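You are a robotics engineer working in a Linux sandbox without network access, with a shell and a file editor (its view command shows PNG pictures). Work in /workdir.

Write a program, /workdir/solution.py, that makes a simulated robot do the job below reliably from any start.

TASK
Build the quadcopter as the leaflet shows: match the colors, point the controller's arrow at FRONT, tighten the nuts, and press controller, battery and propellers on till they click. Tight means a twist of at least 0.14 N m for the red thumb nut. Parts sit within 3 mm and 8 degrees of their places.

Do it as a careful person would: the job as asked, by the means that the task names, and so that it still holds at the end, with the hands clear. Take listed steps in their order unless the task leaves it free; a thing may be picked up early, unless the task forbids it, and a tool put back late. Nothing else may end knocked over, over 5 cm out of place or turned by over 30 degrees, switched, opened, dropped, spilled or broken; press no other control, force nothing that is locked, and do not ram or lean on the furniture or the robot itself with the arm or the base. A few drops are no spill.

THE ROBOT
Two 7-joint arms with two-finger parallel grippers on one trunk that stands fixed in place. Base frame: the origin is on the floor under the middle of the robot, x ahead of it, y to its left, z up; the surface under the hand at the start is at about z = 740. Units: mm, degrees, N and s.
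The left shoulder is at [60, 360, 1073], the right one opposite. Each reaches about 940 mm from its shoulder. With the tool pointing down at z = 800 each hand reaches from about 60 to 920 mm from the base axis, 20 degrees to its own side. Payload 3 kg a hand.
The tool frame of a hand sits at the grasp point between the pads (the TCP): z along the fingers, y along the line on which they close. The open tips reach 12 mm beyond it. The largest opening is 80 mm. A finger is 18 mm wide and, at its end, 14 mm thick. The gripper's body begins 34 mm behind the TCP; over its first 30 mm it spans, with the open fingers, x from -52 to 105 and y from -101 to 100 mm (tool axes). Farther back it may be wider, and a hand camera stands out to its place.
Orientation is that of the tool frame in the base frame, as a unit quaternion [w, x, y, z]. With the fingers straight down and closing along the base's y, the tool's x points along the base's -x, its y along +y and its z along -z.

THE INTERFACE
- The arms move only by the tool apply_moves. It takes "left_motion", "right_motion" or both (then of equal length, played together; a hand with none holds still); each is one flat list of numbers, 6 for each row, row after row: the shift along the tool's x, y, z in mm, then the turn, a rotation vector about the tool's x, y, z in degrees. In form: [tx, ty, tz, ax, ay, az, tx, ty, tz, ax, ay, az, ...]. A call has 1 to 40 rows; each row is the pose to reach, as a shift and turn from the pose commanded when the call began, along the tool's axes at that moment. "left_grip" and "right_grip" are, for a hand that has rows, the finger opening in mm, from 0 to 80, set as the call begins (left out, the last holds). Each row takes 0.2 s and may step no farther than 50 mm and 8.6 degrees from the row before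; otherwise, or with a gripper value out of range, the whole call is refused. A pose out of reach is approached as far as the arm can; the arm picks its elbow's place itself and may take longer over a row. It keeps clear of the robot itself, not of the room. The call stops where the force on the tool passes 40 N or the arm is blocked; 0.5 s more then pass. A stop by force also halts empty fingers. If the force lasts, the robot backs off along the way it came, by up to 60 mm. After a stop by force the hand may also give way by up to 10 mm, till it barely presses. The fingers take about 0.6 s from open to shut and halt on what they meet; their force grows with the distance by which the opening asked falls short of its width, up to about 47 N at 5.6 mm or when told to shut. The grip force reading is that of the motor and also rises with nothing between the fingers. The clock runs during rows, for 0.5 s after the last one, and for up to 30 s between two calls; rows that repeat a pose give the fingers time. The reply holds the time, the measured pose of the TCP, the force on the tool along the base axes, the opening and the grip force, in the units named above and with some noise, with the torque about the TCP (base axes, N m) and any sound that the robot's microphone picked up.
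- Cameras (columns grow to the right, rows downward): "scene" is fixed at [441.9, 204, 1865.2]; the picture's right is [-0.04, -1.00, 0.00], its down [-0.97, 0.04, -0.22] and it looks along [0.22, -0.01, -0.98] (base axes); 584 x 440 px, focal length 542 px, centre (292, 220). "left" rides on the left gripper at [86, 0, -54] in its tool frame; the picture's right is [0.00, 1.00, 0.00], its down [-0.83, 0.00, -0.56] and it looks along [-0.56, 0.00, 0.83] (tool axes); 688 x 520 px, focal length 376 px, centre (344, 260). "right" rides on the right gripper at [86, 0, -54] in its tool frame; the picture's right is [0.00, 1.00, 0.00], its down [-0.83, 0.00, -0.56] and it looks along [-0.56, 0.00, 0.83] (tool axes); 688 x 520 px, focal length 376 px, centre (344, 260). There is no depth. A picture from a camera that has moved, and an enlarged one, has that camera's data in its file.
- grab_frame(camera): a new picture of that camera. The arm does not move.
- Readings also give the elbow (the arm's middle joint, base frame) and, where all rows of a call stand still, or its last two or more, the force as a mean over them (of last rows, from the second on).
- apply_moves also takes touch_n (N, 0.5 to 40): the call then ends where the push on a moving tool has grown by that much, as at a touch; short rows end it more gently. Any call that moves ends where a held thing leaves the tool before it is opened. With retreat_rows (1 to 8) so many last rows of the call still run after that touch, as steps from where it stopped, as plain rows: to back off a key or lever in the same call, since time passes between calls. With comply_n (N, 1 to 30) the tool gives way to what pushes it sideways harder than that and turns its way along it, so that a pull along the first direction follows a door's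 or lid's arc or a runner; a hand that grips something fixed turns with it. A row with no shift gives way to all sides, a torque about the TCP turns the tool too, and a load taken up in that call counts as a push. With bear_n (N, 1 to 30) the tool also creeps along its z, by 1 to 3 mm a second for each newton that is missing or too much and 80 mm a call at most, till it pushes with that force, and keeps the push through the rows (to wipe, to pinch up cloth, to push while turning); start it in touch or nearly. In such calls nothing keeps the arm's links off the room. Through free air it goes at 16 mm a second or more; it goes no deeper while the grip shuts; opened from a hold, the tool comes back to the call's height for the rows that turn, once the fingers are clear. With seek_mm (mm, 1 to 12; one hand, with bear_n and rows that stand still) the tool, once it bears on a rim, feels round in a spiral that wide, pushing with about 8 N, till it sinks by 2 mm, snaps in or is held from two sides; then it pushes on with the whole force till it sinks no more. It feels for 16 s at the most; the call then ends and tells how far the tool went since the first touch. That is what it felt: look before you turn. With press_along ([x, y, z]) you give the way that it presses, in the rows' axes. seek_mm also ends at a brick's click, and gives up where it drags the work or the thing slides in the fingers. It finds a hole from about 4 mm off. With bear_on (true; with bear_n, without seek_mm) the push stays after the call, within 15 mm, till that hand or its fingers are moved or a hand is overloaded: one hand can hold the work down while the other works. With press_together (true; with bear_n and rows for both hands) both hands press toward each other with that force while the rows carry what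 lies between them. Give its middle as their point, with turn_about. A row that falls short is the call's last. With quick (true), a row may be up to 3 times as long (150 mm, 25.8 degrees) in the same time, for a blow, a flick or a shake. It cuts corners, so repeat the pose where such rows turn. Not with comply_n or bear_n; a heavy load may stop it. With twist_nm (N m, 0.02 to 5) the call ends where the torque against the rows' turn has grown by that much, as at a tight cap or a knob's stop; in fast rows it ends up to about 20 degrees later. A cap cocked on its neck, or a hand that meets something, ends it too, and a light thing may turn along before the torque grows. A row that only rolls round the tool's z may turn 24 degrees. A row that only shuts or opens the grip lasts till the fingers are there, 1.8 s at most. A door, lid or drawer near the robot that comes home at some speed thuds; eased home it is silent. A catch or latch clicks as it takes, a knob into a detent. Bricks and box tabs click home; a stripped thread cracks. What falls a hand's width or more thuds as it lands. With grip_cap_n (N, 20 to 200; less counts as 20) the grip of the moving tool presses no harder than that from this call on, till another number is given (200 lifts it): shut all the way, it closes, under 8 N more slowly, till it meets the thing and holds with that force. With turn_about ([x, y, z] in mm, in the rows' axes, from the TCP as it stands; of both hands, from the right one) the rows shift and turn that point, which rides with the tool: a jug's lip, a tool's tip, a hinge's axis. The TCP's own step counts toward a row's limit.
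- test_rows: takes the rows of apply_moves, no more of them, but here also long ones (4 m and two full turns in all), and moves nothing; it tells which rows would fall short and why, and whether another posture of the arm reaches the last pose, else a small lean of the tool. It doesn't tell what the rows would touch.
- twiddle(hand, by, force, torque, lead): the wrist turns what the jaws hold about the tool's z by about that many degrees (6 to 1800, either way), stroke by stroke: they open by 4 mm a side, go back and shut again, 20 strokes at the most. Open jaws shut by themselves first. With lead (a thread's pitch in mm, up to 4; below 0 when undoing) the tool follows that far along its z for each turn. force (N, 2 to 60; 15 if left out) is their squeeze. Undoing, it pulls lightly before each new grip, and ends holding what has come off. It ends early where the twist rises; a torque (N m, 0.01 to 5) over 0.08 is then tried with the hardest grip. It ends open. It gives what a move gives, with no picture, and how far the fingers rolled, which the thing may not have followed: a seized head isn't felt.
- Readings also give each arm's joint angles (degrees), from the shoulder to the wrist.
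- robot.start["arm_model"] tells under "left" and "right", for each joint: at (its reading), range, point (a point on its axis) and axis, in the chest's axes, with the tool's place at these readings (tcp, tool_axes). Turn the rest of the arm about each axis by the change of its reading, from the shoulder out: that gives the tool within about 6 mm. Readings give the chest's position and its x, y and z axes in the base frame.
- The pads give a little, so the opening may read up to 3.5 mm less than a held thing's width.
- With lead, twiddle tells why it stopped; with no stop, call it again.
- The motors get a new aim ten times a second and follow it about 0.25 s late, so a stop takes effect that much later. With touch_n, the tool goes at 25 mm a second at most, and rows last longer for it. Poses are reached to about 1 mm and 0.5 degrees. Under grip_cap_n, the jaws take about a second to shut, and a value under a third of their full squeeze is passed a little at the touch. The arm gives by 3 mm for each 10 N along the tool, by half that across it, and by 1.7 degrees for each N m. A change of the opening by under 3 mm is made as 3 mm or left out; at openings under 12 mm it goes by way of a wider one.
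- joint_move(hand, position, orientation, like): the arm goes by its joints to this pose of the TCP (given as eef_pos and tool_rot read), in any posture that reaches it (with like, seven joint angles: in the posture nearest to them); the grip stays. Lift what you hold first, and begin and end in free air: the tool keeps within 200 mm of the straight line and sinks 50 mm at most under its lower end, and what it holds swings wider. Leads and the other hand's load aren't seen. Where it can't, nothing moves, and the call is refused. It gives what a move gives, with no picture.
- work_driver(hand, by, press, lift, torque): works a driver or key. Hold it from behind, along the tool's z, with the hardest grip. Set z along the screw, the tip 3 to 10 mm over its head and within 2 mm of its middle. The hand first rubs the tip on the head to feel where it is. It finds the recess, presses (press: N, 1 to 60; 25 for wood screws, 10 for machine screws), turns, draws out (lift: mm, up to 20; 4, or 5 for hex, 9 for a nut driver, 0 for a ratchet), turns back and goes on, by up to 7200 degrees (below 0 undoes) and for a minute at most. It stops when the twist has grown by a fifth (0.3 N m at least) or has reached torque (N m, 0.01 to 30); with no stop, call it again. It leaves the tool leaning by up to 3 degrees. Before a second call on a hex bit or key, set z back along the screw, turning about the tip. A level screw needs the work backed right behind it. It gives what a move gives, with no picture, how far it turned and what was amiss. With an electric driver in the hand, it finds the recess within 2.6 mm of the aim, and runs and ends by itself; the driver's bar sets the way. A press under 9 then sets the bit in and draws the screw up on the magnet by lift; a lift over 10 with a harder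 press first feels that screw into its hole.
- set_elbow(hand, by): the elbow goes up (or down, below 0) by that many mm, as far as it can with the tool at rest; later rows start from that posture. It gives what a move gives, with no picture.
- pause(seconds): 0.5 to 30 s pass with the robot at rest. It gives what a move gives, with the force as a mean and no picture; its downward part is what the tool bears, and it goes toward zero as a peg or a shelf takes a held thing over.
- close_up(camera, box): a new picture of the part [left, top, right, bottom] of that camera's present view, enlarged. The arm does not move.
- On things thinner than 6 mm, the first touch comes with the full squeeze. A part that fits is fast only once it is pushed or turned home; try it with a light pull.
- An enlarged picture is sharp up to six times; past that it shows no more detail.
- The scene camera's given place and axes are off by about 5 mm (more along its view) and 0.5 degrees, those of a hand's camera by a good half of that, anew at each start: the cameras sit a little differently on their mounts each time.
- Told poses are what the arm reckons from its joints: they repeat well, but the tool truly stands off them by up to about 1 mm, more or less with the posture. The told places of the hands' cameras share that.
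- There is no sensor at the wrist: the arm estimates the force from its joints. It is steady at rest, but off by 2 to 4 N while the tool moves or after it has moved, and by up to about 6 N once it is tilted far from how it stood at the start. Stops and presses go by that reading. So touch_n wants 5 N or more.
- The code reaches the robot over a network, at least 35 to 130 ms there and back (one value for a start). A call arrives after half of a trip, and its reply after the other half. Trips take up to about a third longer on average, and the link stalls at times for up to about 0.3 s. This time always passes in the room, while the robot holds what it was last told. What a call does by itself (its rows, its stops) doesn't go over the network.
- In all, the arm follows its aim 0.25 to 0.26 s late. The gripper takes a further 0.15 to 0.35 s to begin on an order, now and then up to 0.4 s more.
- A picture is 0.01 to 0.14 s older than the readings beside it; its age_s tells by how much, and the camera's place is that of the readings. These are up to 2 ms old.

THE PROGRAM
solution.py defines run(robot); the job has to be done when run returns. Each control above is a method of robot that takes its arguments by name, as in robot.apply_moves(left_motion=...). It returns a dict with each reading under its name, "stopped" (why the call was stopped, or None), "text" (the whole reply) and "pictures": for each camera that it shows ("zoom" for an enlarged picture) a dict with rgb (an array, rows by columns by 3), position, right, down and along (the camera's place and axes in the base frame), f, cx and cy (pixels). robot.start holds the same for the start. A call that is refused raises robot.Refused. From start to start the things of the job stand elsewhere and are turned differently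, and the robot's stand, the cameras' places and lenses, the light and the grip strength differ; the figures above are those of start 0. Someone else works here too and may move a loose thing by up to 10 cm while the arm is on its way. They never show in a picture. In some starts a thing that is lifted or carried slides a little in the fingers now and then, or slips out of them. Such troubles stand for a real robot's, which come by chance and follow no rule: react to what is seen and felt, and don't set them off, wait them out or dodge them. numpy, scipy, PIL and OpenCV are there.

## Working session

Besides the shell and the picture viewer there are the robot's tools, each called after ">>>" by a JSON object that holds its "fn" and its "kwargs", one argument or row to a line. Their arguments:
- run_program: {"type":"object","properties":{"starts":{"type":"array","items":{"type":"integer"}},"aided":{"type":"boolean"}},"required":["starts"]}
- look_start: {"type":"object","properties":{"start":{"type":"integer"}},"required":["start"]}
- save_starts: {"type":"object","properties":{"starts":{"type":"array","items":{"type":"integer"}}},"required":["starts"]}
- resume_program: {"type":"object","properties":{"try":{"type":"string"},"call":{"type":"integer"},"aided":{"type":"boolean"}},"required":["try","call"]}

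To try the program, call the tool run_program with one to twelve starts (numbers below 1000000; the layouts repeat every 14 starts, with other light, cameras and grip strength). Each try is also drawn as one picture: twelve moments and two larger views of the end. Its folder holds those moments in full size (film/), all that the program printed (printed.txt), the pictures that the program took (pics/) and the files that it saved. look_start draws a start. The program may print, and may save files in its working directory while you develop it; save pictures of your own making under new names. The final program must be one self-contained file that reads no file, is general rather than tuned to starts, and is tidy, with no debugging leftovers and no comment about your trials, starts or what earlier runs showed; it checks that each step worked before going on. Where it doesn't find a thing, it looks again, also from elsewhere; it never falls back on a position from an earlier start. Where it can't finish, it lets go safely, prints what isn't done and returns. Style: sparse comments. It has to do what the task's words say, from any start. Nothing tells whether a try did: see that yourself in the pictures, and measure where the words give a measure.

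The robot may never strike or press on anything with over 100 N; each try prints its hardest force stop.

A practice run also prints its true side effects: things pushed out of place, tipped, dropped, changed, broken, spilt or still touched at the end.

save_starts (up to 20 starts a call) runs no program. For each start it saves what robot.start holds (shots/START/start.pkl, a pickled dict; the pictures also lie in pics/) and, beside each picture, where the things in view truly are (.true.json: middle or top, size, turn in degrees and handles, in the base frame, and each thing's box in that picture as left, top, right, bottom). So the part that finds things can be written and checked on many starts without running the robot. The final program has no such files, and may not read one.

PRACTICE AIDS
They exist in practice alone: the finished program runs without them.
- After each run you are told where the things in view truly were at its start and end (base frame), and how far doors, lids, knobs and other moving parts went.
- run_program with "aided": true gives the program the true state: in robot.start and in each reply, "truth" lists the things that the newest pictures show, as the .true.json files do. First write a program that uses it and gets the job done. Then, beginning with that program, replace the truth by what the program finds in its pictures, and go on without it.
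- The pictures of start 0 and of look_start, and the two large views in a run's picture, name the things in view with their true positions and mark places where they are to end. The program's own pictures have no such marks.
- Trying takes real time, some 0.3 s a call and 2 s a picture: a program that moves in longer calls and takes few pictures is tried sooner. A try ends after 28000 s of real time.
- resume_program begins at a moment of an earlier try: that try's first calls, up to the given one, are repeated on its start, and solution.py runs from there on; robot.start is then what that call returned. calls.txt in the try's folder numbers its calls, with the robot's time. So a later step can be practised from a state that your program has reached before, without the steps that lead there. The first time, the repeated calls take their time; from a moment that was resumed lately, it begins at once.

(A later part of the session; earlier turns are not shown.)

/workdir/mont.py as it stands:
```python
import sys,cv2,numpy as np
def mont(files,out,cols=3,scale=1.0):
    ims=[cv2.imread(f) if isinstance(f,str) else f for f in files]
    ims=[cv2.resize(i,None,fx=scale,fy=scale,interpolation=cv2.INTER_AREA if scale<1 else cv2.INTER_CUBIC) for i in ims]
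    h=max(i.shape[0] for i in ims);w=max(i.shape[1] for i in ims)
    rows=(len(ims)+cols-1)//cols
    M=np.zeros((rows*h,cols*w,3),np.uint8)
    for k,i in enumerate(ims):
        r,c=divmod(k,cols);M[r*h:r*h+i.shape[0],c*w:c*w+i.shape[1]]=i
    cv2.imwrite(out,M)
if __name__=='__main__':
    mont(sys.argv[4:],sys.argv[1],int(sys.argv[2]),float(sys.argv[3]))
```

>>> {"fn": "run_program", "kwargs": {
  "starts": [126,127,128,131,132,133,134,135,137,139]
}}

```text
start 126: the program ran to its end; ended at 1976 s after 1290 calls; force stops 2, the hardest at 46 N; side effects: none; picture: runs/031_start126/film.png
truly, at the start (base frame, mm): quadcopter belly plate middle [681.0, 82.0, 773.0], turned -47.0 degrees; orange motor arm middle [667.0, 586.0, 763.0], turned 41.0 degrees; deck spacer middle [677.0, 394.0, 758.0], turned 132.0 degrees; blue motor arm middle [768.0, 464.0, 777.0], turned 0.0 degrees; deck spacer middle [818.0, 499.0, 758.0], turned -89.0 degrees; orange motor arm middle [825.0, 306.0, 758.0], turned 83.0 degrees; deck spacer middle [678.0, 449.0, 758.0], turned -27.0 degrees; blue motor arm middle [768.0, 406.0, 777.0], turned 0.0 degrees; deck spacer middle [611.0, 441.0, 758.0], turned 149.0 degrees; battery deck middle [643.0, -93.0, 754.0], turned -109.0 degrees; orange propeller middle [762.0, -155.0, 757.0], turned -2.0 degrees; red thumb nut middle [655.0, -241.0, 758.0], turned -92.0 degrees; blue propeller middle [764.0, -97.0, 757.0], turned -2.0 degrees; red thumb nut middle [653.0, -291.0, 758.0], turned -92.0 degrees; orange propeller middle [760.0, -213.0, 757.0], turned -2.0 degrees; red thumb nut middle [601.0, -239.0, 758.0], turned -92.0 degrees
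truly, at the end (base frame, mm): quadcopter belly plate middle [635.0, 65.0, 773.0], turned -96.0 degrees; orange motor arm middle [682.0, 8.0, 770.0], turned -50.0 degrees; blue motor arm middle [693.0, 111.0, 770.0], turned 38.0 degrees; deck spacer middle [600.0, 37.0, 782.0], turned -145.0 degrees; orange motor arm middle [588.0, 121.0, 770.0], turned 131.0 degrees; blue motor arm middle [578.0, 19.0, 770.0], turned -141.0 degrees; deck spacer middle [663.0, 29.0, 782.0], turned -172.0 degrees; battery deck middle [636.0, 65.0, 798.0], turned -97.0 degrees; orange propeller middle [708.0, -24.0, 799.0], turned -50.0 degrees; red thumb nut middle [600.0, 36.0, 805.0], turned 34.0 degrees; blue propeller middle [725.0, 136.0, 799.0], turned -141.0 degrees; red thumb nut middle [663.0, 29.0, 805.0], turned -17.0 degrees; orange propeller middle [561.0, 152.0, 799.0], turned 132.0 degrees; red thumb nut middle [671.0, 93.0, 805.0], turned -112.0 degrees; blue propeller middle [546.0, -7.0, 799.0], turned -141.0 degrees; red thumb nut middle [607.0, 100.0, 805.0], turned 147.0 degrees
Trouble: the blue arm slipped out of the fingers
Trouble: the deck slipped out of the fingers
The quadcopter is built.

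start 127: the program ran to its end; ended at 1696 s after 1047 calls; force stops 0; side effects: none; picture: runs/031_start127/film.png
truly, at the start (base frame, mm): quadcopter belly plate middle [661.0, 19.0, 773.0], turned -63.0 degrees; orange motor arm middle [750.0, 407.0, 775.0], turned 27.0 degrees; deck spacer middle [612.0, 300.0, 758.0], turned 121.0 degrees; blue motor arm middle [768.0, 314.0, 777.0], turned 0.0 degrees; deck spacer middle [687.0, 236.0, 758.0], turned -46.0 degrees; orange motor arm middle [731.0, 153.0, 764.0], turned 28.0 degrees; deck spacer middle [607.0, 355.0, 758.0], turned -64.0 degrees; blue motor arm middle [768.0, 256.0, 777.0], turned 0.0 degrees; deck spacer middle [669.0, 268.0, 758.0], turned -81.0 degrees; battery deck middle [627.0, -247.0, 754.0], turned -163.0 degrees; orange propeller middle [785.0, -316.0, 757.0], turned -1.0 degrees; red thumb nut middle [680.0, -403.0, 758.0], turned -91.0 degrees; blue propeller middle [787.0, -258.0, 757.0], turned -1.0 degrees; red thumb nut middle [679.0, -453.0, 758.0], turned -91.0 degrees; orange propeller middle [784.0, -374.0, 757.0], turned -1.0 degrees; red thumb nut middle [626.0, -402.0, 758.0], turned -91.0 degrees
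truly, at the end (base frame, mm): quadcopter belly plate middle [636.0, 1.0, 773.0], turned -93.0 degrees; orange motor arm middle [686.0, -53.0, 770.0], turned -46.0 degrees; deck spacer middle [603.0, -29.0, 782.0], turned 92.0 degrees; blue motor arm middle [582.0, -47.0, 770.0], turned -138.0 degrees; deck spacer middle [606.0, 35.0, 782.0], turned 0.0 degrees; orange motor arm middle [587.0, 56.0, 770.0], turned 133.0 degrees; blue motor arm middle [690.0, 52.0, 770.0], turned 44.0 degrees; deck spacer middle [671.0, 32.0, 782.0], turned -52.0 degrees; battery deck middle [637.0, 1.0, 798.0], turned 87.0 degrees; orange propeller middle [715.0, -82.0, 799.0], turned -46.0 degrees; red thumb nut middle [670.0, 31.0, 805.0], turned 145.0 degrees; blue propeller middle [551.0, -75.0, 799.0], turned 42.0 degrees; red thumb nut middle [606.0, 35.0, 805.0], turned 77.0 degrees; orange propeller middle [558.0, 86.0, 799.0], turned -46.0 degrees; red thumb nut middle [666.0, -32.0, 805.0], turned -150.0 degrees; blue propeller middle [720.0, 80.0, 799.0], turned 44.0 degrees
The quadcopter is built.

start 128: the program ran to its end; ended at 1983 s after 1310 calls; force stops 0; side effects: none; picture: runs/031_start128/film.png
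truly, at the start (base frame, mm): quadcopter belly plate middle [800.0, 131.0, 773.0], turned -79.0 degrees; orange motor arm middle [805.0, 635.0, 760.0], turned -64.0 degrees; deck spacer middle [736.0, 530.0, 758.0], turned -18.0 degrees; blue motor arm middle [818.0, 464.0, 777.0], turned 0.0 degrees; deck spacer middle [699.0, 591.0, 750.0], turned 98.0 degrees; orange motor arm middle [857.0, 333.0, 763.0], turned -1.0 degrees; deck spacer middle [713.0, 486.0, 758.0], turned 167.0 degrees; blue motor arm middle [818.0, 406.0, 777.0], turned 0.0 degrees; deck spacer middle [723.0, 430.0, 758.0], turned -67.0 degrees; battery deck middle [669.0, -68.0, 754.0], turned 8.0 degrees; orange propeller middle [830.0, -158.0, 757.0], turned -7.0 degrees; red thumb nut middle [715.0, -233.0, 758.0], turned -97.0 degrees; blue propeller middle [837.0, -101.0, 757.0], turned -7.0 degrees; red thumb nut middle [697.0, -301.0, 758.0], turned -117.0 degrees; orange propeller middle [822.0, -216.0, 757.0], turned -7.0 degrees; red thumb nut middle [662.0, -226.0, 758.0], turned -97.0 degrees
truly, at the end (base frame, mm): quadcopter belly plate middle [693.0, 59.0, 773.0], turned -94.0 degrees; orange motor arm middle [643.0, 114.0, 770.0], turned 134.0 degrees; deck spacer middle [727.0, 89.0, 782.0], turned 160.0 degrees; blue motor arm middle [638.0, 11.0, 770.0], turned -138.0 degrees; deck spacer middle [663.0, 94.0, 782.0], turned 102.0 degrees; orange motor arm middle [742.0, 5.0, 770.0], turned -46.0 degrees; deck spacer middle [658.0, 30.0, 782.0], turned 56.0 degrees; blue motor arm middle [748.0, 109.0, 770.0], turned 42.0 degrees; deck spacer middle [722.0, 25.0, 782.0], turned -152.0 degrees; battery deck middle [693.0, 60.0, 798.0], turned -94.0 degrees; orange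 propeller middle [615.0, 144.0, 799.0], turned -45.0 degrees; red thumb nut middle [722.0, 25.0, 805.0], turned 150.0 degrees; blue propeller middle [779.0, 136.0, 799.0], turned 42.0 degrees; red thumb nut middle [658.0, 30.0, 805.0], turned 89.0 degrees; orange propeller middle [771.0, -25.0, 799.0], turned -47.0 degrees; red thumb nut middle [727.0, 89.0, 805.0], turned -36.0 degrees
Trouble: the orange arm slipped out of the fingers
The quadcopter is built.

start 131: the program ran to its end; ended at 1654 s after 1092 calls; force stops 1, the hardest at 43 N; side effects: none; picture: runs/031_start131/film.png
truly, at the start (base frame, mm): quadcopter belly plate middle [694.0, -29.0, 773.0], turned -175.0 degrees; orange motor arm middle [772.0, 366.0, 777.0], turned -1.0 degrees; deck spacer middle [777.0, 443.0, 750.0], turned -151.0 degrees; blue motor arm middle [771.0, 308.0, 777.0], turned -1.0 degrees; deck spacer middle [611.0, 340.0, 758.0], turned 122.0 degrees; orange motor arm middle [739.0, 155.0, 768.0], turned 0.0 degrees; deck spacer middle [651.0, 364.0, 758.0], turned -108.0 degrees; blue motor arm middle [770.0, 250.0, 777.0], turned -1.0 degrees; deck spacer middle [759.0, 407.0, 758.0], turned 125.0 degrees; battery deck middle [646.0, -265.0, 754.0], turned -87.0 degrees; orange propeller middle [778.0, -309.0, 757.0], turned 3.0 degrees; red thumb nut middle [679.0, -403.0, 758.0], turned -87.0 degrees; blue propeller middle [775.0, -251.0, 757.0], turned 3.0 degrees; red thumb nut middle [680.0, -443.0, 758.0], turned -162.0 degrees; orange propeller middle [781.0, -367.0, 757.0], turned 3.0 degrees; red thumb nut middle [625.0, -406.0, 758.0], turned -87.0 degrees
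truly, at the end (base frame, mm): quadcopter belly plate middle [658.0, 3.0, 773.0], turned -91.0 degrees; orange motor arm middle [709.0, -50.0, 770.0], turned -47.0 degrees; deck spacer middle [626.0, 35.0, 782.0], turned -98.0 degrees; blue motor arm middle [604.0, -48.0, 770.0], turned -138.0 degrees; deck spacer middle [689.0, -30.0, 782.0], turned 174.0 degrees; orange motor arm middle [607.0, 56.0, 770.0], turned 132.0 degrees; deck spacer middle [626.0, -29.0, 782.0], turned 174.0 degrees; blue motor arm middle [710.0, 53.0, 770.0], turned 44.0 degrees; deck spacer middle [690.0, 34.0, 782.0], turned 84.0 degrees; battery deck middle [657.0, 3.0, 798.0], turned 90.0 degrees; orange propeller middle [737.0, -81.0, 799.0], turned 133.0 degrees; red thumb nut middle [690.0, 34.0, 805.0], turned -161.0 degrees; blue propeller middle [573.0, -76.0, 799.0], turned 42.0 degrees; red thumb nut middle [626.0, 35.0, 805.0], turned -104.0 degrees; orange propeller middle [579.0, 86.0, 799.0], turned 134.0 degrees; red thumb nut middle [689.0, -30.0, 805.0], turned -58.0 degrees
Trouble: the left hand was stopped: stopped in row 14 (left hand): the force on the tool passed its limit at 43 N (the readings are from after the stop); the commanded pose is now the measured one
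The quadcopter is built.

start 132: the program ran to its end; ended at 2016 s after 1323 calls; force stops 0; side effects: none; picture: runs/031_start132/film.png
truly, at the start (base frame, mm): quadcopter belly plate middle [713.0, 95.0, 773.0], turned 4.0 degrees; orange motor arm middle [716.0, 574.0, 775.0], turned 108.0 degrees; deck spacer middle [614.0, 507.0, 758.0], turned 179.0 degrees; blue motor arm middle [774.0, 600.0, 758.0], turned -99.0 degrees; deck spacer middle [609.0, 443.0, 758.0], turned -25.0 degrees; orange motor arm middle [750.0, 224.0, 753.0], turned 165.0 degrees; deck spacer middle [844.0, 474.0, 758.0], turned 51.0 degrees; blue motor arm middle [768.0, 406.0, 777.0], turned 0.0 degrees; deck spacer middle [641.0, 592.0, 750.0], turned -76.0 degrees; battery deck middle [638.0, -106.0, 754.0], turned -81.0 degrees; orange propeller middle [774.0, -136.0, 757.0], turned 9.0 degrees; red thumb nut middle [685.0, -240.0, 758.0], turned -81.0 degrees; blue propeller middle [765.0, -79.0, 757.0], turned 9.0 degrees; red thumb nut middle [690.0, -306.0, 758.0], turned -21.0 degrees; orange propeller middle [783.0, -193.0, 757.0], turned 9.0 degrees; red thumb nut middle [632.0, -248.0, 758.0], turned -81.0 degrees
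truly, at the end (base frame, mm): quadcopter belly plate middle [671.0, 96.0, 773.0], turned -110.0 degrees; orange motor arm middle [702.0, 29.0, 770.0], turned -65.0 degrees; blue motor arm middle [737.0, 128.0, 770.0], turned 27.0 degrees; deck spacer middle [630.0, 76.0, 782.0], turned -53.0 degrees; orange motor arm middle [638.0, 161.0, 770.0], turned 118.0 degrees; deck spacer middle [690.0, 54.0, 782.0], turned -168.0 degrees; blue motor arm middle [605.0, 63.0, 770.0], turned -153.0 degrees; deck spacer middle [712.0, 115.0, 782.0], turned -98.0 degrees; battery deck middle [671.0, 95.0, 798.0], turned 70.0 degrees; orange propeller middle [619.0, 198.0, 799.0], turned -62.0 degrees; red thumb nut middle [690.0, 55.0, 805.0], turned -23.0 degrees; blue propeller middle [774.0, 146.0, 799.0], turned -153.0 degrees; red thumb nut middle [630.0, 76.0, 805.0], turned 121.0 degrees; orange propeller middle [720.0, -8.0, 799.0], turned 115.0 degrees; red thumb nut middle [652.0, 137.0, 805.0], turned -11.0 degrees; blue propeller middle [568.0, 44.0, 799.0], turned -153.0 degrees
Trouble: a nut is not in the fingers as it should be
The quadcopter is built.

start 133: the program ran to its end; ended at 2500 s after 1619 calls; force stops 0; side effects: none; picture: runs/031_start133/film.png
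truly, at the start (base frame, mm): quadcopter belly plate middle [664.0, -97.0, 773.0], turned -139.0 degrees; orange motor arm middle [778.0, 316.0, 777.0], turned -3.0 degrees; deck spacer middle [562.0, 300.0, 750.0], turned -163.0 degrees; blue motor arm middle [776.0, 258.0, 777.0], turned -3.0 degrees; deck spacer middle [680.0, 211.0, 758.0], turned 84.0 degrees; orange motor arm middle [806.0, 30.0, 753.0], turned -1.0 degrees; deck spacer middle [694.0, 398.0, 750.0], turned -53.0 degrees; blue motor arm middle [806.0, 185.0, 766.0], turned 174.0 degrees; deck spacer middle [765.0, 396.0, 750.0], turned -126.0 degrees; battery deck middle [662.0, -318.0, 754.0], turned -87.0 degrees; orange propeller middle [794.0, -363.0, 757.0], turned 3.0 degrees; red thumb nut middle [694.0, -457.0, 758.0], turned -87.0 degrees; blue propeller middle [791.0, -305.0, 757.0], turned 3.0 degrees; red thumb nut middle [697.0, -507.0, 758.0], turned -87.0 degrees; orange propeller middle [790.0, -409.0, 755.0], turned 14.0 degrees; red thumb nut middle [640.0, -459.0, 758.0], turned -87.0 degrees
truly, at the end (base frame, mm): quadcopter belly plate middle [655.0, -143.0, 773.0], turned -83.0 degrees; orange motor arm middle [714.0, -188.0, 770.0], turned -36.0 degrees; deck spacer middle [627.0, -179.0, 782.0], turned -83.0 degrees; blue motor arm middle [700.0, -84.0, 770.0], turned 53.0 degrees; orange motor arm middle [597.0, -98.0, 770.0], turned 143.0 degrees; deck spacer middle [691.0, -171.0, 782.0], turned 55.0 degrees; blue motor arm middle [610.0, -201.0, 770.0], turned -127.0 degrees; battery deck middle [655.0, -144.0, 798.0], turned 97.0 degrees; orange propeller middle [748.0, -213.0, 799.0], turned -37.0 degrees; red thumb nut middle [691.0, -171.0, 805.0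], turned -53.0 degrees; blue propeller middle [725.0, -51.0, 799.0], turned 53.0 degrees; red thumb nut middle [619.0, -115.0, 805.0], turned 139.0 degrees; orange propeller middle [790.0, -409.0, 755.0], turned 15.0 degrees; red thumb nut middle [627.0, -179.0, 805.0], turned -166.0 degrees; blue propeller middle [585.0, -234.0, 799.0], turned 53.0 degrees; red thumb nut middle [683.0, -108.0, 805.0], turned 162.0 degrees
Trouble: a nut is not in the fingers as it should be
Trouble: a nut is not in the fingers as it should be
Trouble: no way was found to take the orange propeller
Trouble: no way was found to take the orange propeller
Trouble: no way was found to take the orange propeller
Trouble: no way was found to take the orange propeller
Trouble: no way was found to take the orange propeller
Trouble: no way was found to take the orange propeller
Trouble: no way was found to take the orange propeller
Trouble: no way was found to take the orange propeller
Not done: orange propeller

start 134: the program ran to its end; ended at 2244 s after 1444 calls; force stops 2, the hardest at 45 N; side effects: none; picture: runs/031_start134/film.png
truly, at the start (base frame, mm): quadcopter belly plate middle [818.0, 161.0, 773.0], turned -92.0 degrees; orange motor arm middle [723.0, 588.0, 760.0], turned 166.0 degrees; deck spacer middle [695.0, 537.0, 758.0], turned -90.0 degrees; blue motor arm middle [877.0, 563.0, 763.0], turned 101.0 degrees; deck spacer middle [721.0, 493.0, 758.0], turned 114.0 degrees; orange motor arm middle [847.0, 259.0, 760.0], turned 146.0 degrees; deck spacer middle [684.0, 419.0, 758.0], turned 110.0 degrees; blue motor arm middle [805.0, 450.0, 777.0], turned 5.0 degrees; deck spacer middle [663.0, 478.0, 758.0], turned 118.0 degrees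; battery deck middle [698.0, -99.0, 754.0], turned -85.0 degrees; orange propeller middle [832.0, -139.0, 757.0], turned 5.0 degrees; red thumb nut middle [754.0, -245.0, 758.0], turned 46.0 degrees; blue propeller middle [827.0, -81.0, 757.0], turned 5.0 degrees; red thumb nut middle [740.0, -286.0, 758.0], turned -85.0 degrees; orange propeller middle [837.0, -196.0, 757.0], turned 5.0 degrees; red thumb nut middle [682.0, -241.0, 758.0], turned -85.0 degrees
truly, at the end (base frame, mm): quadcopter belly plate middle [668.0, 74.0, 773.0], turned -105.0 degrees; orange motor arm middle [630.0, 137.0, 770.0], turned 122.0 degrees; blue motor arm middle [605.0, 35.0, 770.0], turned -147.0 degrees; deck spacer middle [645.0, 113.0, 782.0], turned -173.0 degrees; orange motor arm middle [704.0, 10.0, 770.0], turned -61.0 degrees; deck spacer middle [629.0, 50.0, 782.0], turned -171.0 degrees; blue motor arm middle [732.0, 110.0, 770.0], turned 29.0 degrees; deck spacer middle [706.0, 97.0, 782.0], turned 83.0 degrees; battery deck middle [668.0, 74.0, 798.0], turned -104.0 degrees; orange propeller middle [608.0, 172.0, 799.0], turned 122.0 degrees; red thumb nut middle [629.0, 51.0, 805.0], turned 84.0 degrees; blue propeller middle [768.0, 130.0, 799.0], turned 29.0 degrees; red thumb nut middle [707.0, 97.0, 805.0], turned 17.0 degrees; orange propeller middle [724.0, -26.0, 799.0], turned -62.0 degrees; red thumb nut middle [645.0, 113.0, 805.0], turned 112.0 degrees; blue propeller middle [570.0, 12.0, 799.0], turned 32.0 degrees
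Trouble: the blue arm slipped out of the fingers
Trouble: a nut is not in the fingers as it should be
Trouble: the blue propeller is not seated
Trouble: the frame is not where it was
The quadcopter is built.

start 135: the program ran to its end; ended at 2334 s after 1445 calls; force stops 1, the hardest at 42 N; side effects: none; picture: runs/031_start135/film.png
truly, at the start (base frame, mm): quadcopter belly plate middle [732.0, 44.0, 773.0], turned 5.0 degrees; orange motor arm middle [867.0, 373.0, 764.0], turned -175.0 degrees; deck spacer middle [876.0, 438.0, 746.0], turned -1.0 degrees; blue motor arm middle [818.0, 314.0, 777.0], turned 0.0 degrees; deck spacer middle [685.0, 285.0, 758.0], turned 137.0 degrees; orange motor arm middle [921.0, 180.0, 753.0], turned -82.0 degrees; deck spacer middle [787.0, 428.0, 750.0], turned 87.0 degrees; blue motor arm middle [690.0, 400.0, 768.0], turned 176.0 degrees; deck spacer middle [660.0, 353.0, 758.0], turned -90.0 degrees; battery deck middle [679.0, -252.0, 754.0], turned -94.0 degrees; orange propeller middle [805.0, -311.0, 757.0], turned -4.0 degrees; red thumb nut middle [696.0, -393.0, 758.0], turned -94.0 degrees; blue propeller middle [809.0, -253.0, 757.0], turned -4.0 degrees; red thumb nut middle [704.0, -459.0, 758.0], turned 28.0 degrees; orange propeller middle [801.0, -369.0, 757.0], turned -4.0 degrees; red thumb nut middle [642.0, -390.0, 758.0], turned -94.0 degrees
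truly, at the end (base frame, mm): quadcopter belly plate middle [675.0, 27.0, 773.0], turned -108.0 degrees; orange motor arm middle [709.0, -38.0, 770.0], turned -63.0 degrees; deck spacer middle [696.0, -13.0, 782.0], turned 87.0 degrees; blue motor arm middle [610.0, -7.0, 770.0], turned -152.0 degrees; deck spacer middle [635.0, 7.0, 782.0], turned 96.0 degrees; orange motor arm middle [640.0, 92.0, 770.0], turned 120.0 degrees; blue motor arm middle [741.0, 60.0, 770.0], turned 25.0 degrees; battery deck middle [675.0, 27.0, 798.0], turned 72.0 degrees; orange propeller middle [727.0, -75.0, 799.0], turned 116.0 degrees; red thumb nut middle [654.0, 68.0, 805.0], turned -38.0 degrees; red thumb nut middle [715.0, 48.0, 805.0], turned -91.0 degrees; orange propeller middle [619.0, 128.0, 799.0], turned 121.0 degrees; red thumb nut middle [696.0, -13.0, 805.0], turned 10.0 degrees; blue propeller middle [779.0, 77.0, 799.0], turned -155.0 degrees; red thumb nut middle [635.0, 7.0, 805.0], turned 151.0 degrees; green flight controller middle [675.0, 27.0, 779.0], turned -108.0 degrees
Trouble: the fingers met something on their way to the controller
Trouble: the spacer is not where it was
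Trouble: a nut is not in the fingers as it should be
The quadcopter is built.

start 137: the program ran to its end; ended at 2767 s after 1685 calls; force stops 0; side effects: none; picture: runs/031_start137/film.png
truly, at the start (base frame, mm): quadcopter belly plate middle [736.0, 9.0, 773.0], turned -72.0 degrees; orange motor arm middle [828.0, 499.0, 758.0], turned -99.0 degrees; deck spacer middle [680.0, 464.0, 758.0], turned 112.0 degrees; blue motor arm middle [856.0, 373.0, 766.0], turned -167.0 degrees; deck spacer middle [741.0, 498.0, 750.0], turned 150.0 degrees; orange motor arm middle [815.0, 147.0, 760.0], turned 98.0 degrees; deck spacer middle [728.0, 419.0, 758.0], turned 113.0 degrees; blue motor arm middle [818.0, 306.0, 777.0], turned 0.0 degrees; deck spacer middle [660.0, 365.0, 758.0], turned 19.0 degrees; battery deck middle [683.0, -206.0, 754.0], turned -88.0 degrees; orange propeller middle [815.0, -253.0, 757.0], turned 2.0 degrees; red thumb nut middle [714.0, -346.0, 758.0], turned -88.0 degrees; blue propeller middle [813.0, -195.0, 757.0], turned 2.0 degrees; red thumb nut middle [715.0, -395.0, 758.0], turned -88.0 degrees; orange propeller middle [817.0, -311.0, 757.0], turned 2.0 degrees; red thumb nut middle [660.0, -347.0, 758.0], turned -88.0 degrees
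truly, at the end (base frame, mm): quadcopter belly plate middle [702.0, 109.0, 773.0], turned -92.0 degrees; orange motor arm middle [650.0, 161.0, 770.0], turned 136.0 degrees; blue motor arm middle [647.0, 59.0, 770.0], turned -138.0 degrees; deck spacer middle [733.0, 76.0, 782.0], turned 14.0 degrees; orange motor arm middle [752.0, 56.0, 770.0], turned -47.0 degrees; blue motor arm middle [755.0, 160.0, 770.0], turned 44.0 degrees; battery deck middle [702.0, 109.0, 798.0], turned 88.0 degrees; orange propeller middle [780.0, 25.0, 799.0], turned 133.0 degrees; red thumb nut middle [669.0, 78.0, 805.0], turned 11.0 degrees; blue propeller middle [616.0, 31.0, 799.0], turned -138.0 degrees; red thumb nut middle [733.0, 76.0, 805.0], turned -9.0 degrees; orange propeller middle [620.0, 190.0, 799.0], turned 137.0 degrees; red thumb nut middle [671.0, 142.0, 805.0], turned 43.0 degrees; blue propeller middle [840.0, -387.0, 755.0], turned 64.0 degrees; red thumb nut middle [735.0, 140.0, 805.0], turned 90.0 degrees; yellow flight battery middle [702.0, 109.0, 807.0], turned -92.0 degrees
Trouble: a nut is not in the fingers as it should be
Trouble: no way was found to take the blue propeller
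Trouble: no way was found to take the blue propeller
Trouble: no way was found to take the blue propeller
Trouble: no way was found to take the blue propeller
Trouble: no way was found to take the blue propeller
Trouble: no way was found to take the blue propeller
Trouble: no way was found to take the blue propeller
Trouble: no way was found to take the blue propeller
Not done: blue propeller

start 139: the program ran to its end; ended at 1879 s after 1207 calls; force stops 0; side effects: none; picture: runs/031_start139/film.png
truly, at the start (base frame, mm): quadcopter belly plate middle [747.0, 77.0, 773.0], turned -87.0 degrees; orange motor arm middle [815.0, 457.0, 768.0], turned -87.0 degrees; deck spacer middle [681.0, 467.0, 758.0], turned -60.0 degrees; blue motor arm middle [738.0, 560.0, 760.0], turned -7.0 degrees; deck spacer middle [676.0, 342.0, 758.0], turned -158.0 degrees; orange motor arm middle [840.0, 233.0, 756.0], turned 77.0 degrees; deck spacer middle [627.0, 544.0, 750.0], turned -58.0 degrees; blue motor arm middle [768.0, 356.0, 777.0], turned 0.0 degrees; deck spacer middle [616.0, 368.0, 758.0], turned -117.0 degrees; battery deck middle [628.0, -144.0, 754.0], turned -93.0 degrees; orange propeller middle [756.0, -201.0, 757.0], turned -3.0 degrees; red thumb nut middle [648.0, -285.0, 758.0], turned -93.0 degrees; blue propeller middle [758.0, -143.0, 757.0], turned -3.0 degrees; red thumb nut middle [645.0, -335.0, 758.0], turned -93.0 degrees; orange propeller middle [753.0, -258.0, 757.0], turned -3.0 degrees; red thumb nut middle [594.0, -282.0, 758.0], turned -93.0 degrees
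truly, at the end (base frame, mm): quadcopter belly plate middle [643.0, 13.0, 773.0], turned -94.0 degrees; orange motor arm middle [691.0, -43.0, 770.0], turned -50.0 degrees; deck spacer middle [678.0, 43.0, 782.0], turned -92.0 degrees; blue motor arm middle [587.0, -34.0, 770.0], turned -141.0 degrees; deck spacer middle [609.0, -16.0, 782.0], turned 162.0 degrees; orange motor arm middle [594.0, 68.0, 770.0], turned 133.0 degrees; deck spacer middle [613.0, 48.0, 782.0], turned -62.0 degrees; blue motor arm middle [699.0, 62.0, 770.0], turned 41.0 degrees; battery deck middle [644.0, 13.0, 798.0], turned 86.0 degrees; orange propeller middle [565.0, 98.0, 799.0], turned -46.0 degrees; red thumb nut middle [673.0, -21.0, 805.0], turned 41.0 degrees; blue propeller middle [731.0, 89.0, 799.0], turned 40.0 degrees; red thumb nut middle [609.0, -16.0, 805.0], turned 7.0 degrees; orange propeller middle [718.0, -75.0, 799.0], turned 130.0 degrees; red thumb nut middle [678.0, 43.0, 805.0], turned 15.0 degrees; blue propeller middle [555.0, -60.0, 799.0], turned -141.0 degrees
Trouble: the spacer slipped out of the fingers
Trouble: the nut slipped out of the fingers
The quadcopter is built.
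```

```bash
cd /workdir
for s in 132 133 134 135 137; do echo == $s; grep -B7 "TROUBLE a nut is not in" runs/031_start$s/dev.txt | cut -c1-200; done
```

```text
== 132
[950 1448s 3142 c162]   turn 282 282 -0.05 0 21.0 [ 0.4 -1.6  2.4] [-0.6 -2.1  2.2]
[952 1452s 3157 c162]   drift 0.65 [0.  0.8 0. ] [-0.8  0.1 -0. ]
[953 1460s 3197 c162]   turn 564 282 -0.05 0 20.7 [ 1.8 -3.4  1.6] [ 1.  -1.   1.8]
[955 1463s 3215 c162]   drift 0.64 [-0.2  0.5  0. ] [-0.5  0.3  0. ]
[956 1470s 3248 c162]   turn 846 282 -0.05 0 21.0 [-0.4  0.7  6.4] [ 2.7 -2.4  1.9]
[958 1474s 3276 c162]   drift 0.66 [11.4 11.4  0. ] [-13.5  -8.8   0.1]
[959 1480s 3304 c162]   turn 1128 282 -0.05 0 0.0 [-4.6 -2.4  1.7] [ 3.5 -2.9  1.8]
[959 1480s 3304 c162] TROUBLE a nut is not in the fingers as it should be
== 133
[687 996s 1677 c122]   drift 0.67 [0.2 0.5 0. ] [-0.6 -0.  -0. ]
[696 1004s 1708 c123]    twist [-0.3   0.16  0.1  -0.21 -0.2  -0.02  0.34  0.47]
[696 1004s 1708 c123]   turn 2130 282 -0.08 1 20.5 [-1.8  5.1  1.3] [-0.5 -4.5  1.5]
[698 1007s 1720 c123]   drift 0.65 [3.6 1.9 0. ] [-3.  -2.8  0. ]
[707 1015s 1751 c123]    said ['stopped in row 1 (left hand): the held thing left the tool; the commanded pose is now the measured one']
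[707 1015s 1751 c123]    twist [ 0.28  0.09  0.14  0.25  0.2   0.04  0.2  -0.17]
[707 1015s 1751 c123]   turn 2130 282 -0.08 2 0.0 [-2.   0.8  0.3] [ 1.8 -0.9  0.2]
[707 1015s 1751 c123] TROUBLE a nut is not in the fingers as it should be
--
[826 1203s 2101 c130]   turn 282 282 -0.14 0 20.8 [0.4 1.6 1.3] [ 0.  -0.8  2. ]
[828 1207s 2115 c130]   drift 0.73 [-1.3  0.5  0. ] [-0.6 -1.3 -0. ]
[829 1214s 2147 c130]   turn 564 282 -0.14 0 20.8 [0.6 0.9 0.5] [-0.5 -1.7  1.2]
[831 1218s 2162 c130]   drift 0.7 [-0.4 -0.7  0. ] [-0.8  0.3 -0. ]
[832 1224s 2193 c130]   turn 846 282 -0.14 0 21.1 [-2.9 -0.8  4.1] [ 0.6 -1.1  1.1]
[834 1228s 2216 c130]   drift 0.08 [-2.6 -2.2  0. ] [-3.4  0.  -0. ]
[835 1235s 2245 c131]   turn 1128 282 -0.14 0 0.0 [-0.4  0.5 -0.7] [0.4 0.2 0. ]
[835 1235s 2245 c131] TROUBLE a nut is not in the fingers as it should be
== 134
[727 1056s 1463 c127]   turn 846 282 0.03 0 20.7 [ 0.  -3.7 -2. ] [-0.7  0.5  5.7]
[729 1060s 1477 c127]   drift 0.67 [-0.2 -0.1 -0. ] [-0.3 -0.1 -0. ]
[730 1066s 1505 c127]   turn 1128 282 0.03 0 21.1 [ 0.2 -2.1 -1.2] [-1.3  0.9  5.8]
[732 1070s 1521 c127]   drift 0.67 [-0.8 -0.4 -0. ] [-0.8 -0.2  0. ]
[733 1076s 1555 c127]   turn 1410 282 0.03 0 20.7 [ 0.1 -4.3  0.6] [-0.7  0.9  5.7]
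[735 1080s 1574 c127]   drift 0.09 [-4.6  0.7  0. ] [-2.9 -3.7 -0. ]
[736 1086s 1596 c127]   turn 1692 282 0.03 0 0.0 [-1.5 -1.5 -1. ] [-1.9  0.5  6.5]
[736 1086s 1596 c127] TROUBLE a nut is not in the fingers as it should be
== 135
[1110 1824s 3610 c255]   turn 1410 282 0.17 0 20.6 [0.3 1.5 0.8] [ 0.6 -2.2  3.6]
[1112 1828s 3625 c255]   drift 0.56 [-0.7  0.1 -0. ] [-0.4 -0.6  0. ]
[1113 1834s 3674 c255]   turn 1692 282 0.17 0 20.6 [-1.9  1.7  0.2] [ 3.2 -1.4  1.2]
[1115 1838s 3693 c255]   drift 0.57 [-0.7 -0.1 -0. ] [-0.6 -0.4 -0. ]
[1116 1845s 3725 c255]   turn 1974 282 0.17 0 20.9 [2.6 0.3 5.4] [ 0.5 -0.4  2.1]
[1118 1849s 3751 c255]   drift 0.0 [-0.1  0.1  0. ] [-0.  -0.1  0. ]
[1119 1854s 3769 c255]   turn 2130 282 0.17 0 0.0 [-0.7  0.8  1.5] [-0.5  1.1  1.5]
[1119 1854s 3769 c255] TROUBLE a nut is not in the fingers as it should be
== 137
[878 1421s 3223 c150]   turn 1410 282 0.06 0 20.8 [-1.3 -0.6  2.4] [1.3 1.8 0. ]
[880 1425s 3242 c150]   drift 0.75 [ 0.3 -0.3  0. ] [ 0.2 -0.4  0. ]
[881 1431s 3280 c150]   turn 1692 282 0.06 0 21.1 [-3.3  1.6 -0.5] [ 3.  -0.1 -0.5]
[883 1435s 3299 c150]   drift 0.76 [0.8 0.1 0. ] [-0.3 -0.7  0. ]
[884 1441s 3338 c150]   turn 1974 282 0.06 0 20.8 [-2.   1.3  3.9] [-0.1  0.7 -0.7]
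[886 1445s 3367 c150]   drift 0.04 [-3.7 -0.1 -0. ] [1.2 3.5 0. ]
[887 1450s 3390 c150]   turn 2130 282 0.06 0 0.0 [-0.6  0.  -3.4] [ 1.5  0.3 -0.2]
[887 1450s 3390 c150] TROUBLE a nut is not in the fingers as it should be
```

```bash
cd /workdir; for s in 133 137; do echo == $s; grep -n "propeller\|TROUBLE\|survey\|slide" runs/031_start$s/dev.txt | cut -c1-220 | head -40; done
```

```text
== 133
3:[30 32s 180 c36] survey [('orange a', 0.76, 97), ('orange p', 0.82, 90)] []
280:[707 1015s 1751 c123] TROUBLE a nut is not in the fingers as it should be
284:[744 1080s 1814 c127] survey [('orange p', 0.8, 90)] []
310:[835 1235s 2245 c131] TROUBLE a nut is not in the fingers as it should be
315:[870 1276s 2308 c135] survey [('orange p', 0.75, 88)] []
420:[1187 1786s 4163 c148] examine orange propeller [ 790. -409.  755.] [(array([ 789., -409.,  755.]), 0.72, 88)]
421:[1188 1788s 4167 c150] plan orange propeller right 1.6 True [ 793. -363.  756.] 0 13.7 tilts 0 0
422:[1192 1793s 4171 c150]   pick orange propeller 1.0 [ 0.8  0.4 -0.   0.   0.   0. ]
435:[1216 1824s 4241 c153] plan blue propeller right 1.6 True [ 799. -478.  756.] 0 13.7 tilts 0 0
436:[1221 1829s 4248 c153]   pick blue propeller 0.99 [ 0.7 -0.2 -0.3 -0.   0.  -0.1]
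449:[1247 1868s 4331 c156] plan blue propeller right 2.8 True [ 791. -306.  756.] 0 13.7 tilts 7 7
451:[1252 1876s 4337 c156]   pick blue propeller 0.95 [-0.9 -1.   0.   0.   0.  -0. ]
464:[1277 1911s 4409 c163] TROUBLE no way was found to take the orange propeller
466:[1309 1957s 4452 c166] survey [('orange p', 0.75, 89)] []
468:[1318 1978s 4470 c167] seat orange propeller 0 0.06 [-0.9 -1.9  0.2  0.  -0.   2.3]
469:[1319 1980s 4476 c172] TROUBLE no way was found to take the orange propeller
471:[1350 2038s 4531 c175] survey [('orange p', 0.81, 89)] []
473:[1361 2066s 4555 c176] seat orange propeller 0 0.05 [ 0.  -1.5  1.   0.  -0.   3.2]
474:[1362 2068s 4561 c181] TROUBLE no way was found to take the orange propeller
476:[1390 2105s 4601 c183] survey [('orange p', 0.8, 89)] []
478:[1400 2127s 4617 c185] seat orange propeller 0 0.03 [-0.4 -1.5  0.5  0.  -0.   3. ]
479:[1401 2129s 4618 c185] slide right 27.6 0.2 [649.   2. 772.] [ 67. 165.  -0.   0.  -0.  20.] [  33. -175.   -0.]
483:[1443 2189s 4685 c189] survey [('orange p', 0.78, 90)] []
485:[1450 2206s 4700 c191] seat orange propeller 0 0.04 [-0.1  0.3  1.5  0.  -0.   1.4]
486:[1451 2208s 4706 c195] TROUBLE no way was found to take the orange propeller
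488:[1484 2265s 4755 c198] survey [('orange p', 0.82, 90)] []
490:[1491 2282s 4769 c199] seat orange propeller 0 0.05 [ 0.   0.2  1.7  0.  -0.   1.1]
491:[1492 2284s 4774 c203] TROUBLE no way was found to take the orange propeller
493:[1522 2328s 4813 c206] survey [('orange p', 0.79, 88)] []
495:[1529 2346s 4827 c207] seat orange propeller 0 0.05 [-0.  -0.2  2.1 -0.   0.  -0. ]
496:[1530 2348s 4832 c211] TROUBLE no way was found to take the orange propeller
498:[1561 2384s 4865 c214] survey [('orange p', 0.8, 89)] []
500:[1568 2401s 4877 c215] seat orange propeller 0 0.04 [ 0.   0.1  1.5  0.  -0.   1.1]
501:[1569 2403s 4883 c220] TROUBLE no way was found to take the orange propeller
503:[1601 2459s 4929 c222] survey [('orange p', 0.8, 89)] []
505:[1608 2476s 4943 c224] seat orange propeller 0 0.04 [-0.  -0.1  2.   0.  -0.   0.3]
506:[1609 2478s 4948 c228] TROUBLE no way was found to take the orange propeller
== 137
3:[31 34s 222 c50] survey [('orange a', 0.62, 98), ('orange a', 0.59, 14), ('blue pro', 0.6, 0), ('blue pro', 0.59, 87)] []
339:[887 1450s 3390 c150] TROUBLE a nut is not in the fingers as it should be
345:[924 1513s 3473 c158] survey [('blue pro', 0.54, 87)] []
401:[1124 1748s 4296 c166] examine blue propeller [ 840. -388.  755.] [(array([ 840., -388.,  756.]), 0.54, 88)]
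402:[1125 1751s 4300 c168] plan orange propeller right 1.9 True [ 815. -253.  756.] 0 13.7 tilts 0 0
403:[1129 1759s 4307 c169]   pick orange propeller 0.97 [-0.1  0.5  0.5  0.   0.   0.1]
416:[1155 1797s 4390 c171] plan orange propeller right 2.8 True [ 817. -311.  756.] 0 13.7 tilts 0 0
417:[1159 1802s 4394 c171]   pick orange propeller 0.91 [ 0.2 -0.7  0.5  0.   0.   0.1]
429:[1183 1834s 4451 c173] plan blue propeller right 3.6 True [ 813. -195.  756.] 0 13.7 tilts 0 0
430:[1191 1848s 4462 c174]   pick blue propeller 0.99 [ 0.8 -0.5  0.5  0.   0.  -0. ]
443:[1218 1886s 4536 c184] slide right 27.6 0.0 [723.  22. 772.] [21. 40.  0. -0. -0. 20.] [ -4. -45.  -0.]
448:[1270 1980s 4643 c190] examine blue propeller [ 843. -376.  755.] [(array([ 840., -388.,  755.]), 0.54, 89)]
449:[1270 1980s 4644 c191] survey [('blue pro', 0.54, 89)] []
451:[1276 1993s 4654 c193] seat blue propeller 0 0.01 [ 0.4 -0.5  2.5  0.  -0.  -2.2]
452:[1277 1996s 4665 c202] TROUBLE no way was found to take the blue propeller
454:[1305 2037s 4702 c206] survey [('blue pro', 0.52, 86)] []
456:[1316 2063s 4722 c207] seat blue propeller 0 0.01 [ 0.5  0.2  2.4  0.  -0.  -0.9]
457:[1323 2074s 4732 c209] examine blue propeller [ 839. -387.  756.] [(array([ 840., -388.,  755.]), 0.54, 89)]
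458:[1324 2076s 4741 c217] TROUBLE no way was found to take the blue propeller
461:[1356 2141s 4792 c221] survey [('blue pro', 0.54, 87)] []
464:[1367 2171s 4813 c223] seat blue propeller 0 0.01 [-0.2 -0.5  2.1  0.  -0.  -1.9]
465:[1374 2182s 4823 c224] examine blue propeller [ 840. -388.  755.] [(array([ 840., -388.,  755.]), 0.54, 89)]
466:[1375 2184s 4832 c231] TROUBLE no way was found to take the blue propeller
469:[1411 2243s 4880 c236] examine blue propeller [ 842. -376.  755.] [(array([ 840., -388.,  756.]), 0.56, 88)]
470:[1411 2243s 4881 c237] survey [('blue pro', 0.56, 88)] []
472:[1417 2256s 4891 c238] seat blue propeller 0 0.01 [ 0.6 -0.4  2.8  0.  -0.  -1.3]
473:[1418 2258s 4892 c239] slide right 27.6 0.0 [697.  10. 771.] [-69. -72.  -0.   0.  -0.   0.] [  3. 100.   0.]
477:[1461 2322s 4969 c244] survey [('blue pro', 0.61, 87)] []
479:[1472 2349s 4988 c246] seat blue propeller 0 0.0 [-0.3 -0.3  2.1  0.  -0.  -1.5]
480:[1479 2360s 4997 c247] examine blue propeller [ 840. -387.  755.] [(array([ 840., -388.,  756.]), 0.55, 89)]
481:[1480 2363s 5007 c256] TROUBLE no way was found to take the blue propeller
483:[1511 2428s 5055 c262] survey [('blue pro', 0.52, 86)] []
485:[1521 2458s 5074 c263] seat blue propeller 0 0.01 [-0.   0.4  1.8  0.  -0.  -0.3]
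486:[1529 2470s 5082 c265] examine blue propeller [ 840. -387.  755.] [(array([ 840., -388.,  755.]), 0.56, 88)]
487:[1530 2473s 5092 c273] TROUBLE no way was found to take the blue propeller
490:[1559 2515s 5124 c277] survey [('blue pro', 0.51, 87)] []
492:[1569 2540s 5140 c279] seat blue propeller 0 0.0 [-0.1  0.7  1.6 -0.   0.   1.4]
493:[1576 2550s 5149 c280] examine blue propeller [ 840. -387.  755.] [(array([ 840., -388.,  756.]), 0.56, 88)]
494:[1577 2553s 5159 c288] TROUBLE no way was found to take the blue propeller
497:[1606 2595s 5196 c293] survey [('blue pro', 0.54, 87)] []
```

```bash
cd /workdir; python3 mont.py v/a.png 3 0.75 runs/031_start132/s0955_drift.jpg runs/031_start132/s0958_drift.jpg runs/031_start133/s0831_drift.jpg runs/031_start133/s0834_drift.jpg runs/031_start134/s0732_drift.jpg runs/031_start134/s0735_drift.jpg runs/031_start135/s1118_drift.jpg runs/031_start137/s0883_drift.jpg runs/031_start137/s0886_drift.jpg; for x in "132 954 960" "133 830 836" "134 731 737" "135 1114 1120" "137 882 888"; do set -- $x; awk -v a=$2 -v b=$3 '$1>=a && $1<=b' runs/031_start$1/trace.txt | grep -v grab | cut -c1-230; echo; done
```

```text
954 1463.3 apply_moves {'left_motion': '14rows', 'left_grip': 32.0} -> [613.4, 111.6, 819.4] yaw 78.3 lean [0.2 0.3] w 31.8 F [0.3, -0.4, 2.6] q [14, 32, 10, 114, -10, 35, 109] 
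956 1469.5 apply_moves {'left_motion': '26rows', 'left_grip': 0.0} -> [613.2, 110.8, 818.2] yaw 155.7 lean [-0.  -0.1] w 21.0 F [-0.4, 0.7, 6.4] q [-27, 52, 56, 110, -56, 51, -146] 
957 1473.8 apply_moves {'left_motion': '14rows', 'left_grip': 32.0} -> [613.2, 108.7, 815.9] yaw 78.2 lean [ 0.  -0.4] w 32.4 F [4.5, -4.7, 1.1] q [17, 32, 7, 114, -7, 33, 108] 
959 1480.1 apply_moves {'left_motion': '26rows', 'left_grip': 0.0} -> [623.1, 123.9, 816.3] yaw 155.2 lean [0.1 0.4] w 0.0 F [-4.6, -2.4, 1.7] q [-28, 52, 55, 109, -56, 52, -148] 
960 1481.2 pause {'seconds': 0.5}

830 1217.7 apply_moves {'right_motion': '14rows', 'right_grip': 32.0} -> [625.7, -44.0, 819.2] yaw -137.5 lean [ 0.  -0.1] w 31.7 F [0.4, 2.1, 0.0] q [13, 39, 17, 104, -17, 40, -183] 
832 1223.9 apply_moves {'right_motion': '26rows', 'right_grip': 0.0} -> [625.6, -44.2, 818.4] yaw -60.4 lean [ 0. -0.] w 21.1 F [-2.9, -0.8, 4.1] q [61, 44, -35, 103, 35, 44, 68] 
833 1228.1 apply_moves {'right_motion': '14rows', 'right_grip': 32.0} -> [632.7, -42.6, 817.5] yaw -139.1 lean [-0. -1.] w 31.0 F [21.2, 6.1, -5.3] q [14, 40, 16, 103, -17, 39, -181] 
835 1234.6 apply_moves {'right_motion': '26rows', 'right_grip': 0.0} -> [618.3, -45.3, 815.7] yaw -58.7 lean [-0.   0.9] w 0.0 F [-0.4, 0.5, -0.7] q [60, 43, -34, 104, 34, 44, 67] 
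836 1235.7 pause {'seconds': 0.5}

731 1069.8 apply_moves {'right_motion': '14rows', 'right_grip': 32.0} -> [715.7, 44.1, 817.2] yaw -137.5 lean [0.2 0.2] w 32.1 F [-1.5, -2.2, -1.3] q [24, 60, 12, 63, -11, 58, -186] 
733 1076.1 apply_moves {'right_motion': '26rows', 'right_grip': 0.0} -> [715.6, 45.9, 817.2] yaw -60.3 lean [ 0. -0.] w 20.7 F [0.1, -4.3, 0.6] q [51, 65, -33, 61, 34, 62, 79] 
734 1080.0 apply_moves {'right_motion': '14rows', 'right_grip': 32.0} -> [715.6, 45.4, 817.4] yaw -137.5 lean [-0.2 -0.1] w 31.6 F [0.9, -2.0, -0.8] q [25, 60, 11, 62, -11, 58, -186] 
736 1086.3 apply_moves {'right_motion': '26rows', 'right_grip': 0.0} -> [715.9, 45.8, 817.5] yaw -60.7 lean [0.1 0.2] w 0.0 F [-1.5, -1.5, -1.0] q [51, 66, -33, 61, 34, 63, 79] 
737 1087.4 pause {'seconds': 0.5}

1114 1838.4 apply_moves {'right_motion': '14rows', 'right_grip': 32.0} -> [657.0, -31.6, 819.5] yaw -138.4 lean [-0.  -0.3] w 31.6 F [0.4, 1.3, 2.3] q [21, 42, 9, 96, -9, 43, -188] 
1116 1844.6 apply_moves {'right_motion': '26rows', 'right_grip': 0.0} -> [657.0, -31.1, 818.8] yaw -59.7 lean [-0.1 -0.1] w 20.9 F [2.6, 0.3, 5.4] q [63, 52, -42, 93, 42, 51, 65] 
1117 1848.6 apply_moves {'right_motion': '14rows', 'right_grip': 32.0} -> [656.4, -30.5, 815.4] yaw -137.4 lean [0.1 0. ] w 31.6 F [2.7, -0.1, 0.7] q [20, 43, 10, 95, -10, 43, -188] 
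1119 1853.8 apply_moves {'right_motion': '16rows', 'right_grip': 0.0} -> [655.2, -30.1, 815.6] yaw 65.3 lean [-0.1  0.1] w 0.0 F [-0.7, 0.8, 1.5] q [47, 45, -20, 95, 20, 44, -48] 
1120 1854.9 pause {'seconds': 0.5}

882 1434.9 apply_moves {'left_motion': '14rows', 'left_grip': 32.0} -> [659.2, 34.0, 817.8] yaw 72.4 lean [-0.2 -0.3] w 32.0 F [-0.7, -1.2, -0.5] q [31, 42, -3, 96, 3, 42, 99] 
884 1441.1 apply_moves {'left_motion': '26rows', 'left_grip': 0.0} -> [657.8, 33.8, 817.2] yaw 149.6 lean [ 0.5 -0. ] w 20.8 F [-2.0, 1.3, 3.9] q [-8, 54, 45, 92, -46, 54, -156] 
885 1444.9 apply_moves {'left_motion': '14rows', 'left_grip': 32.0} -> [657.3, 34.3, 814.6] yaw 72.5 lean [-0.1  0.3] w 30.7 F [-6.1, 1.5, -2.0] q [32, 42, -3, 95, 4, 42, 99] 
887 1449.5 apply_moves {'left_motion': '16rows', 'left_grip': 0.0} -> [661.0, 33.7, 818.2] yaw -84.8 lean [-0.3 -0.2] w 0.0 F [-0.6, 0.0, -3.4] q [6, 46, 26, 94, -26, 46, -41] 
888 1450.6 pause {'seconds': 0.5}
```

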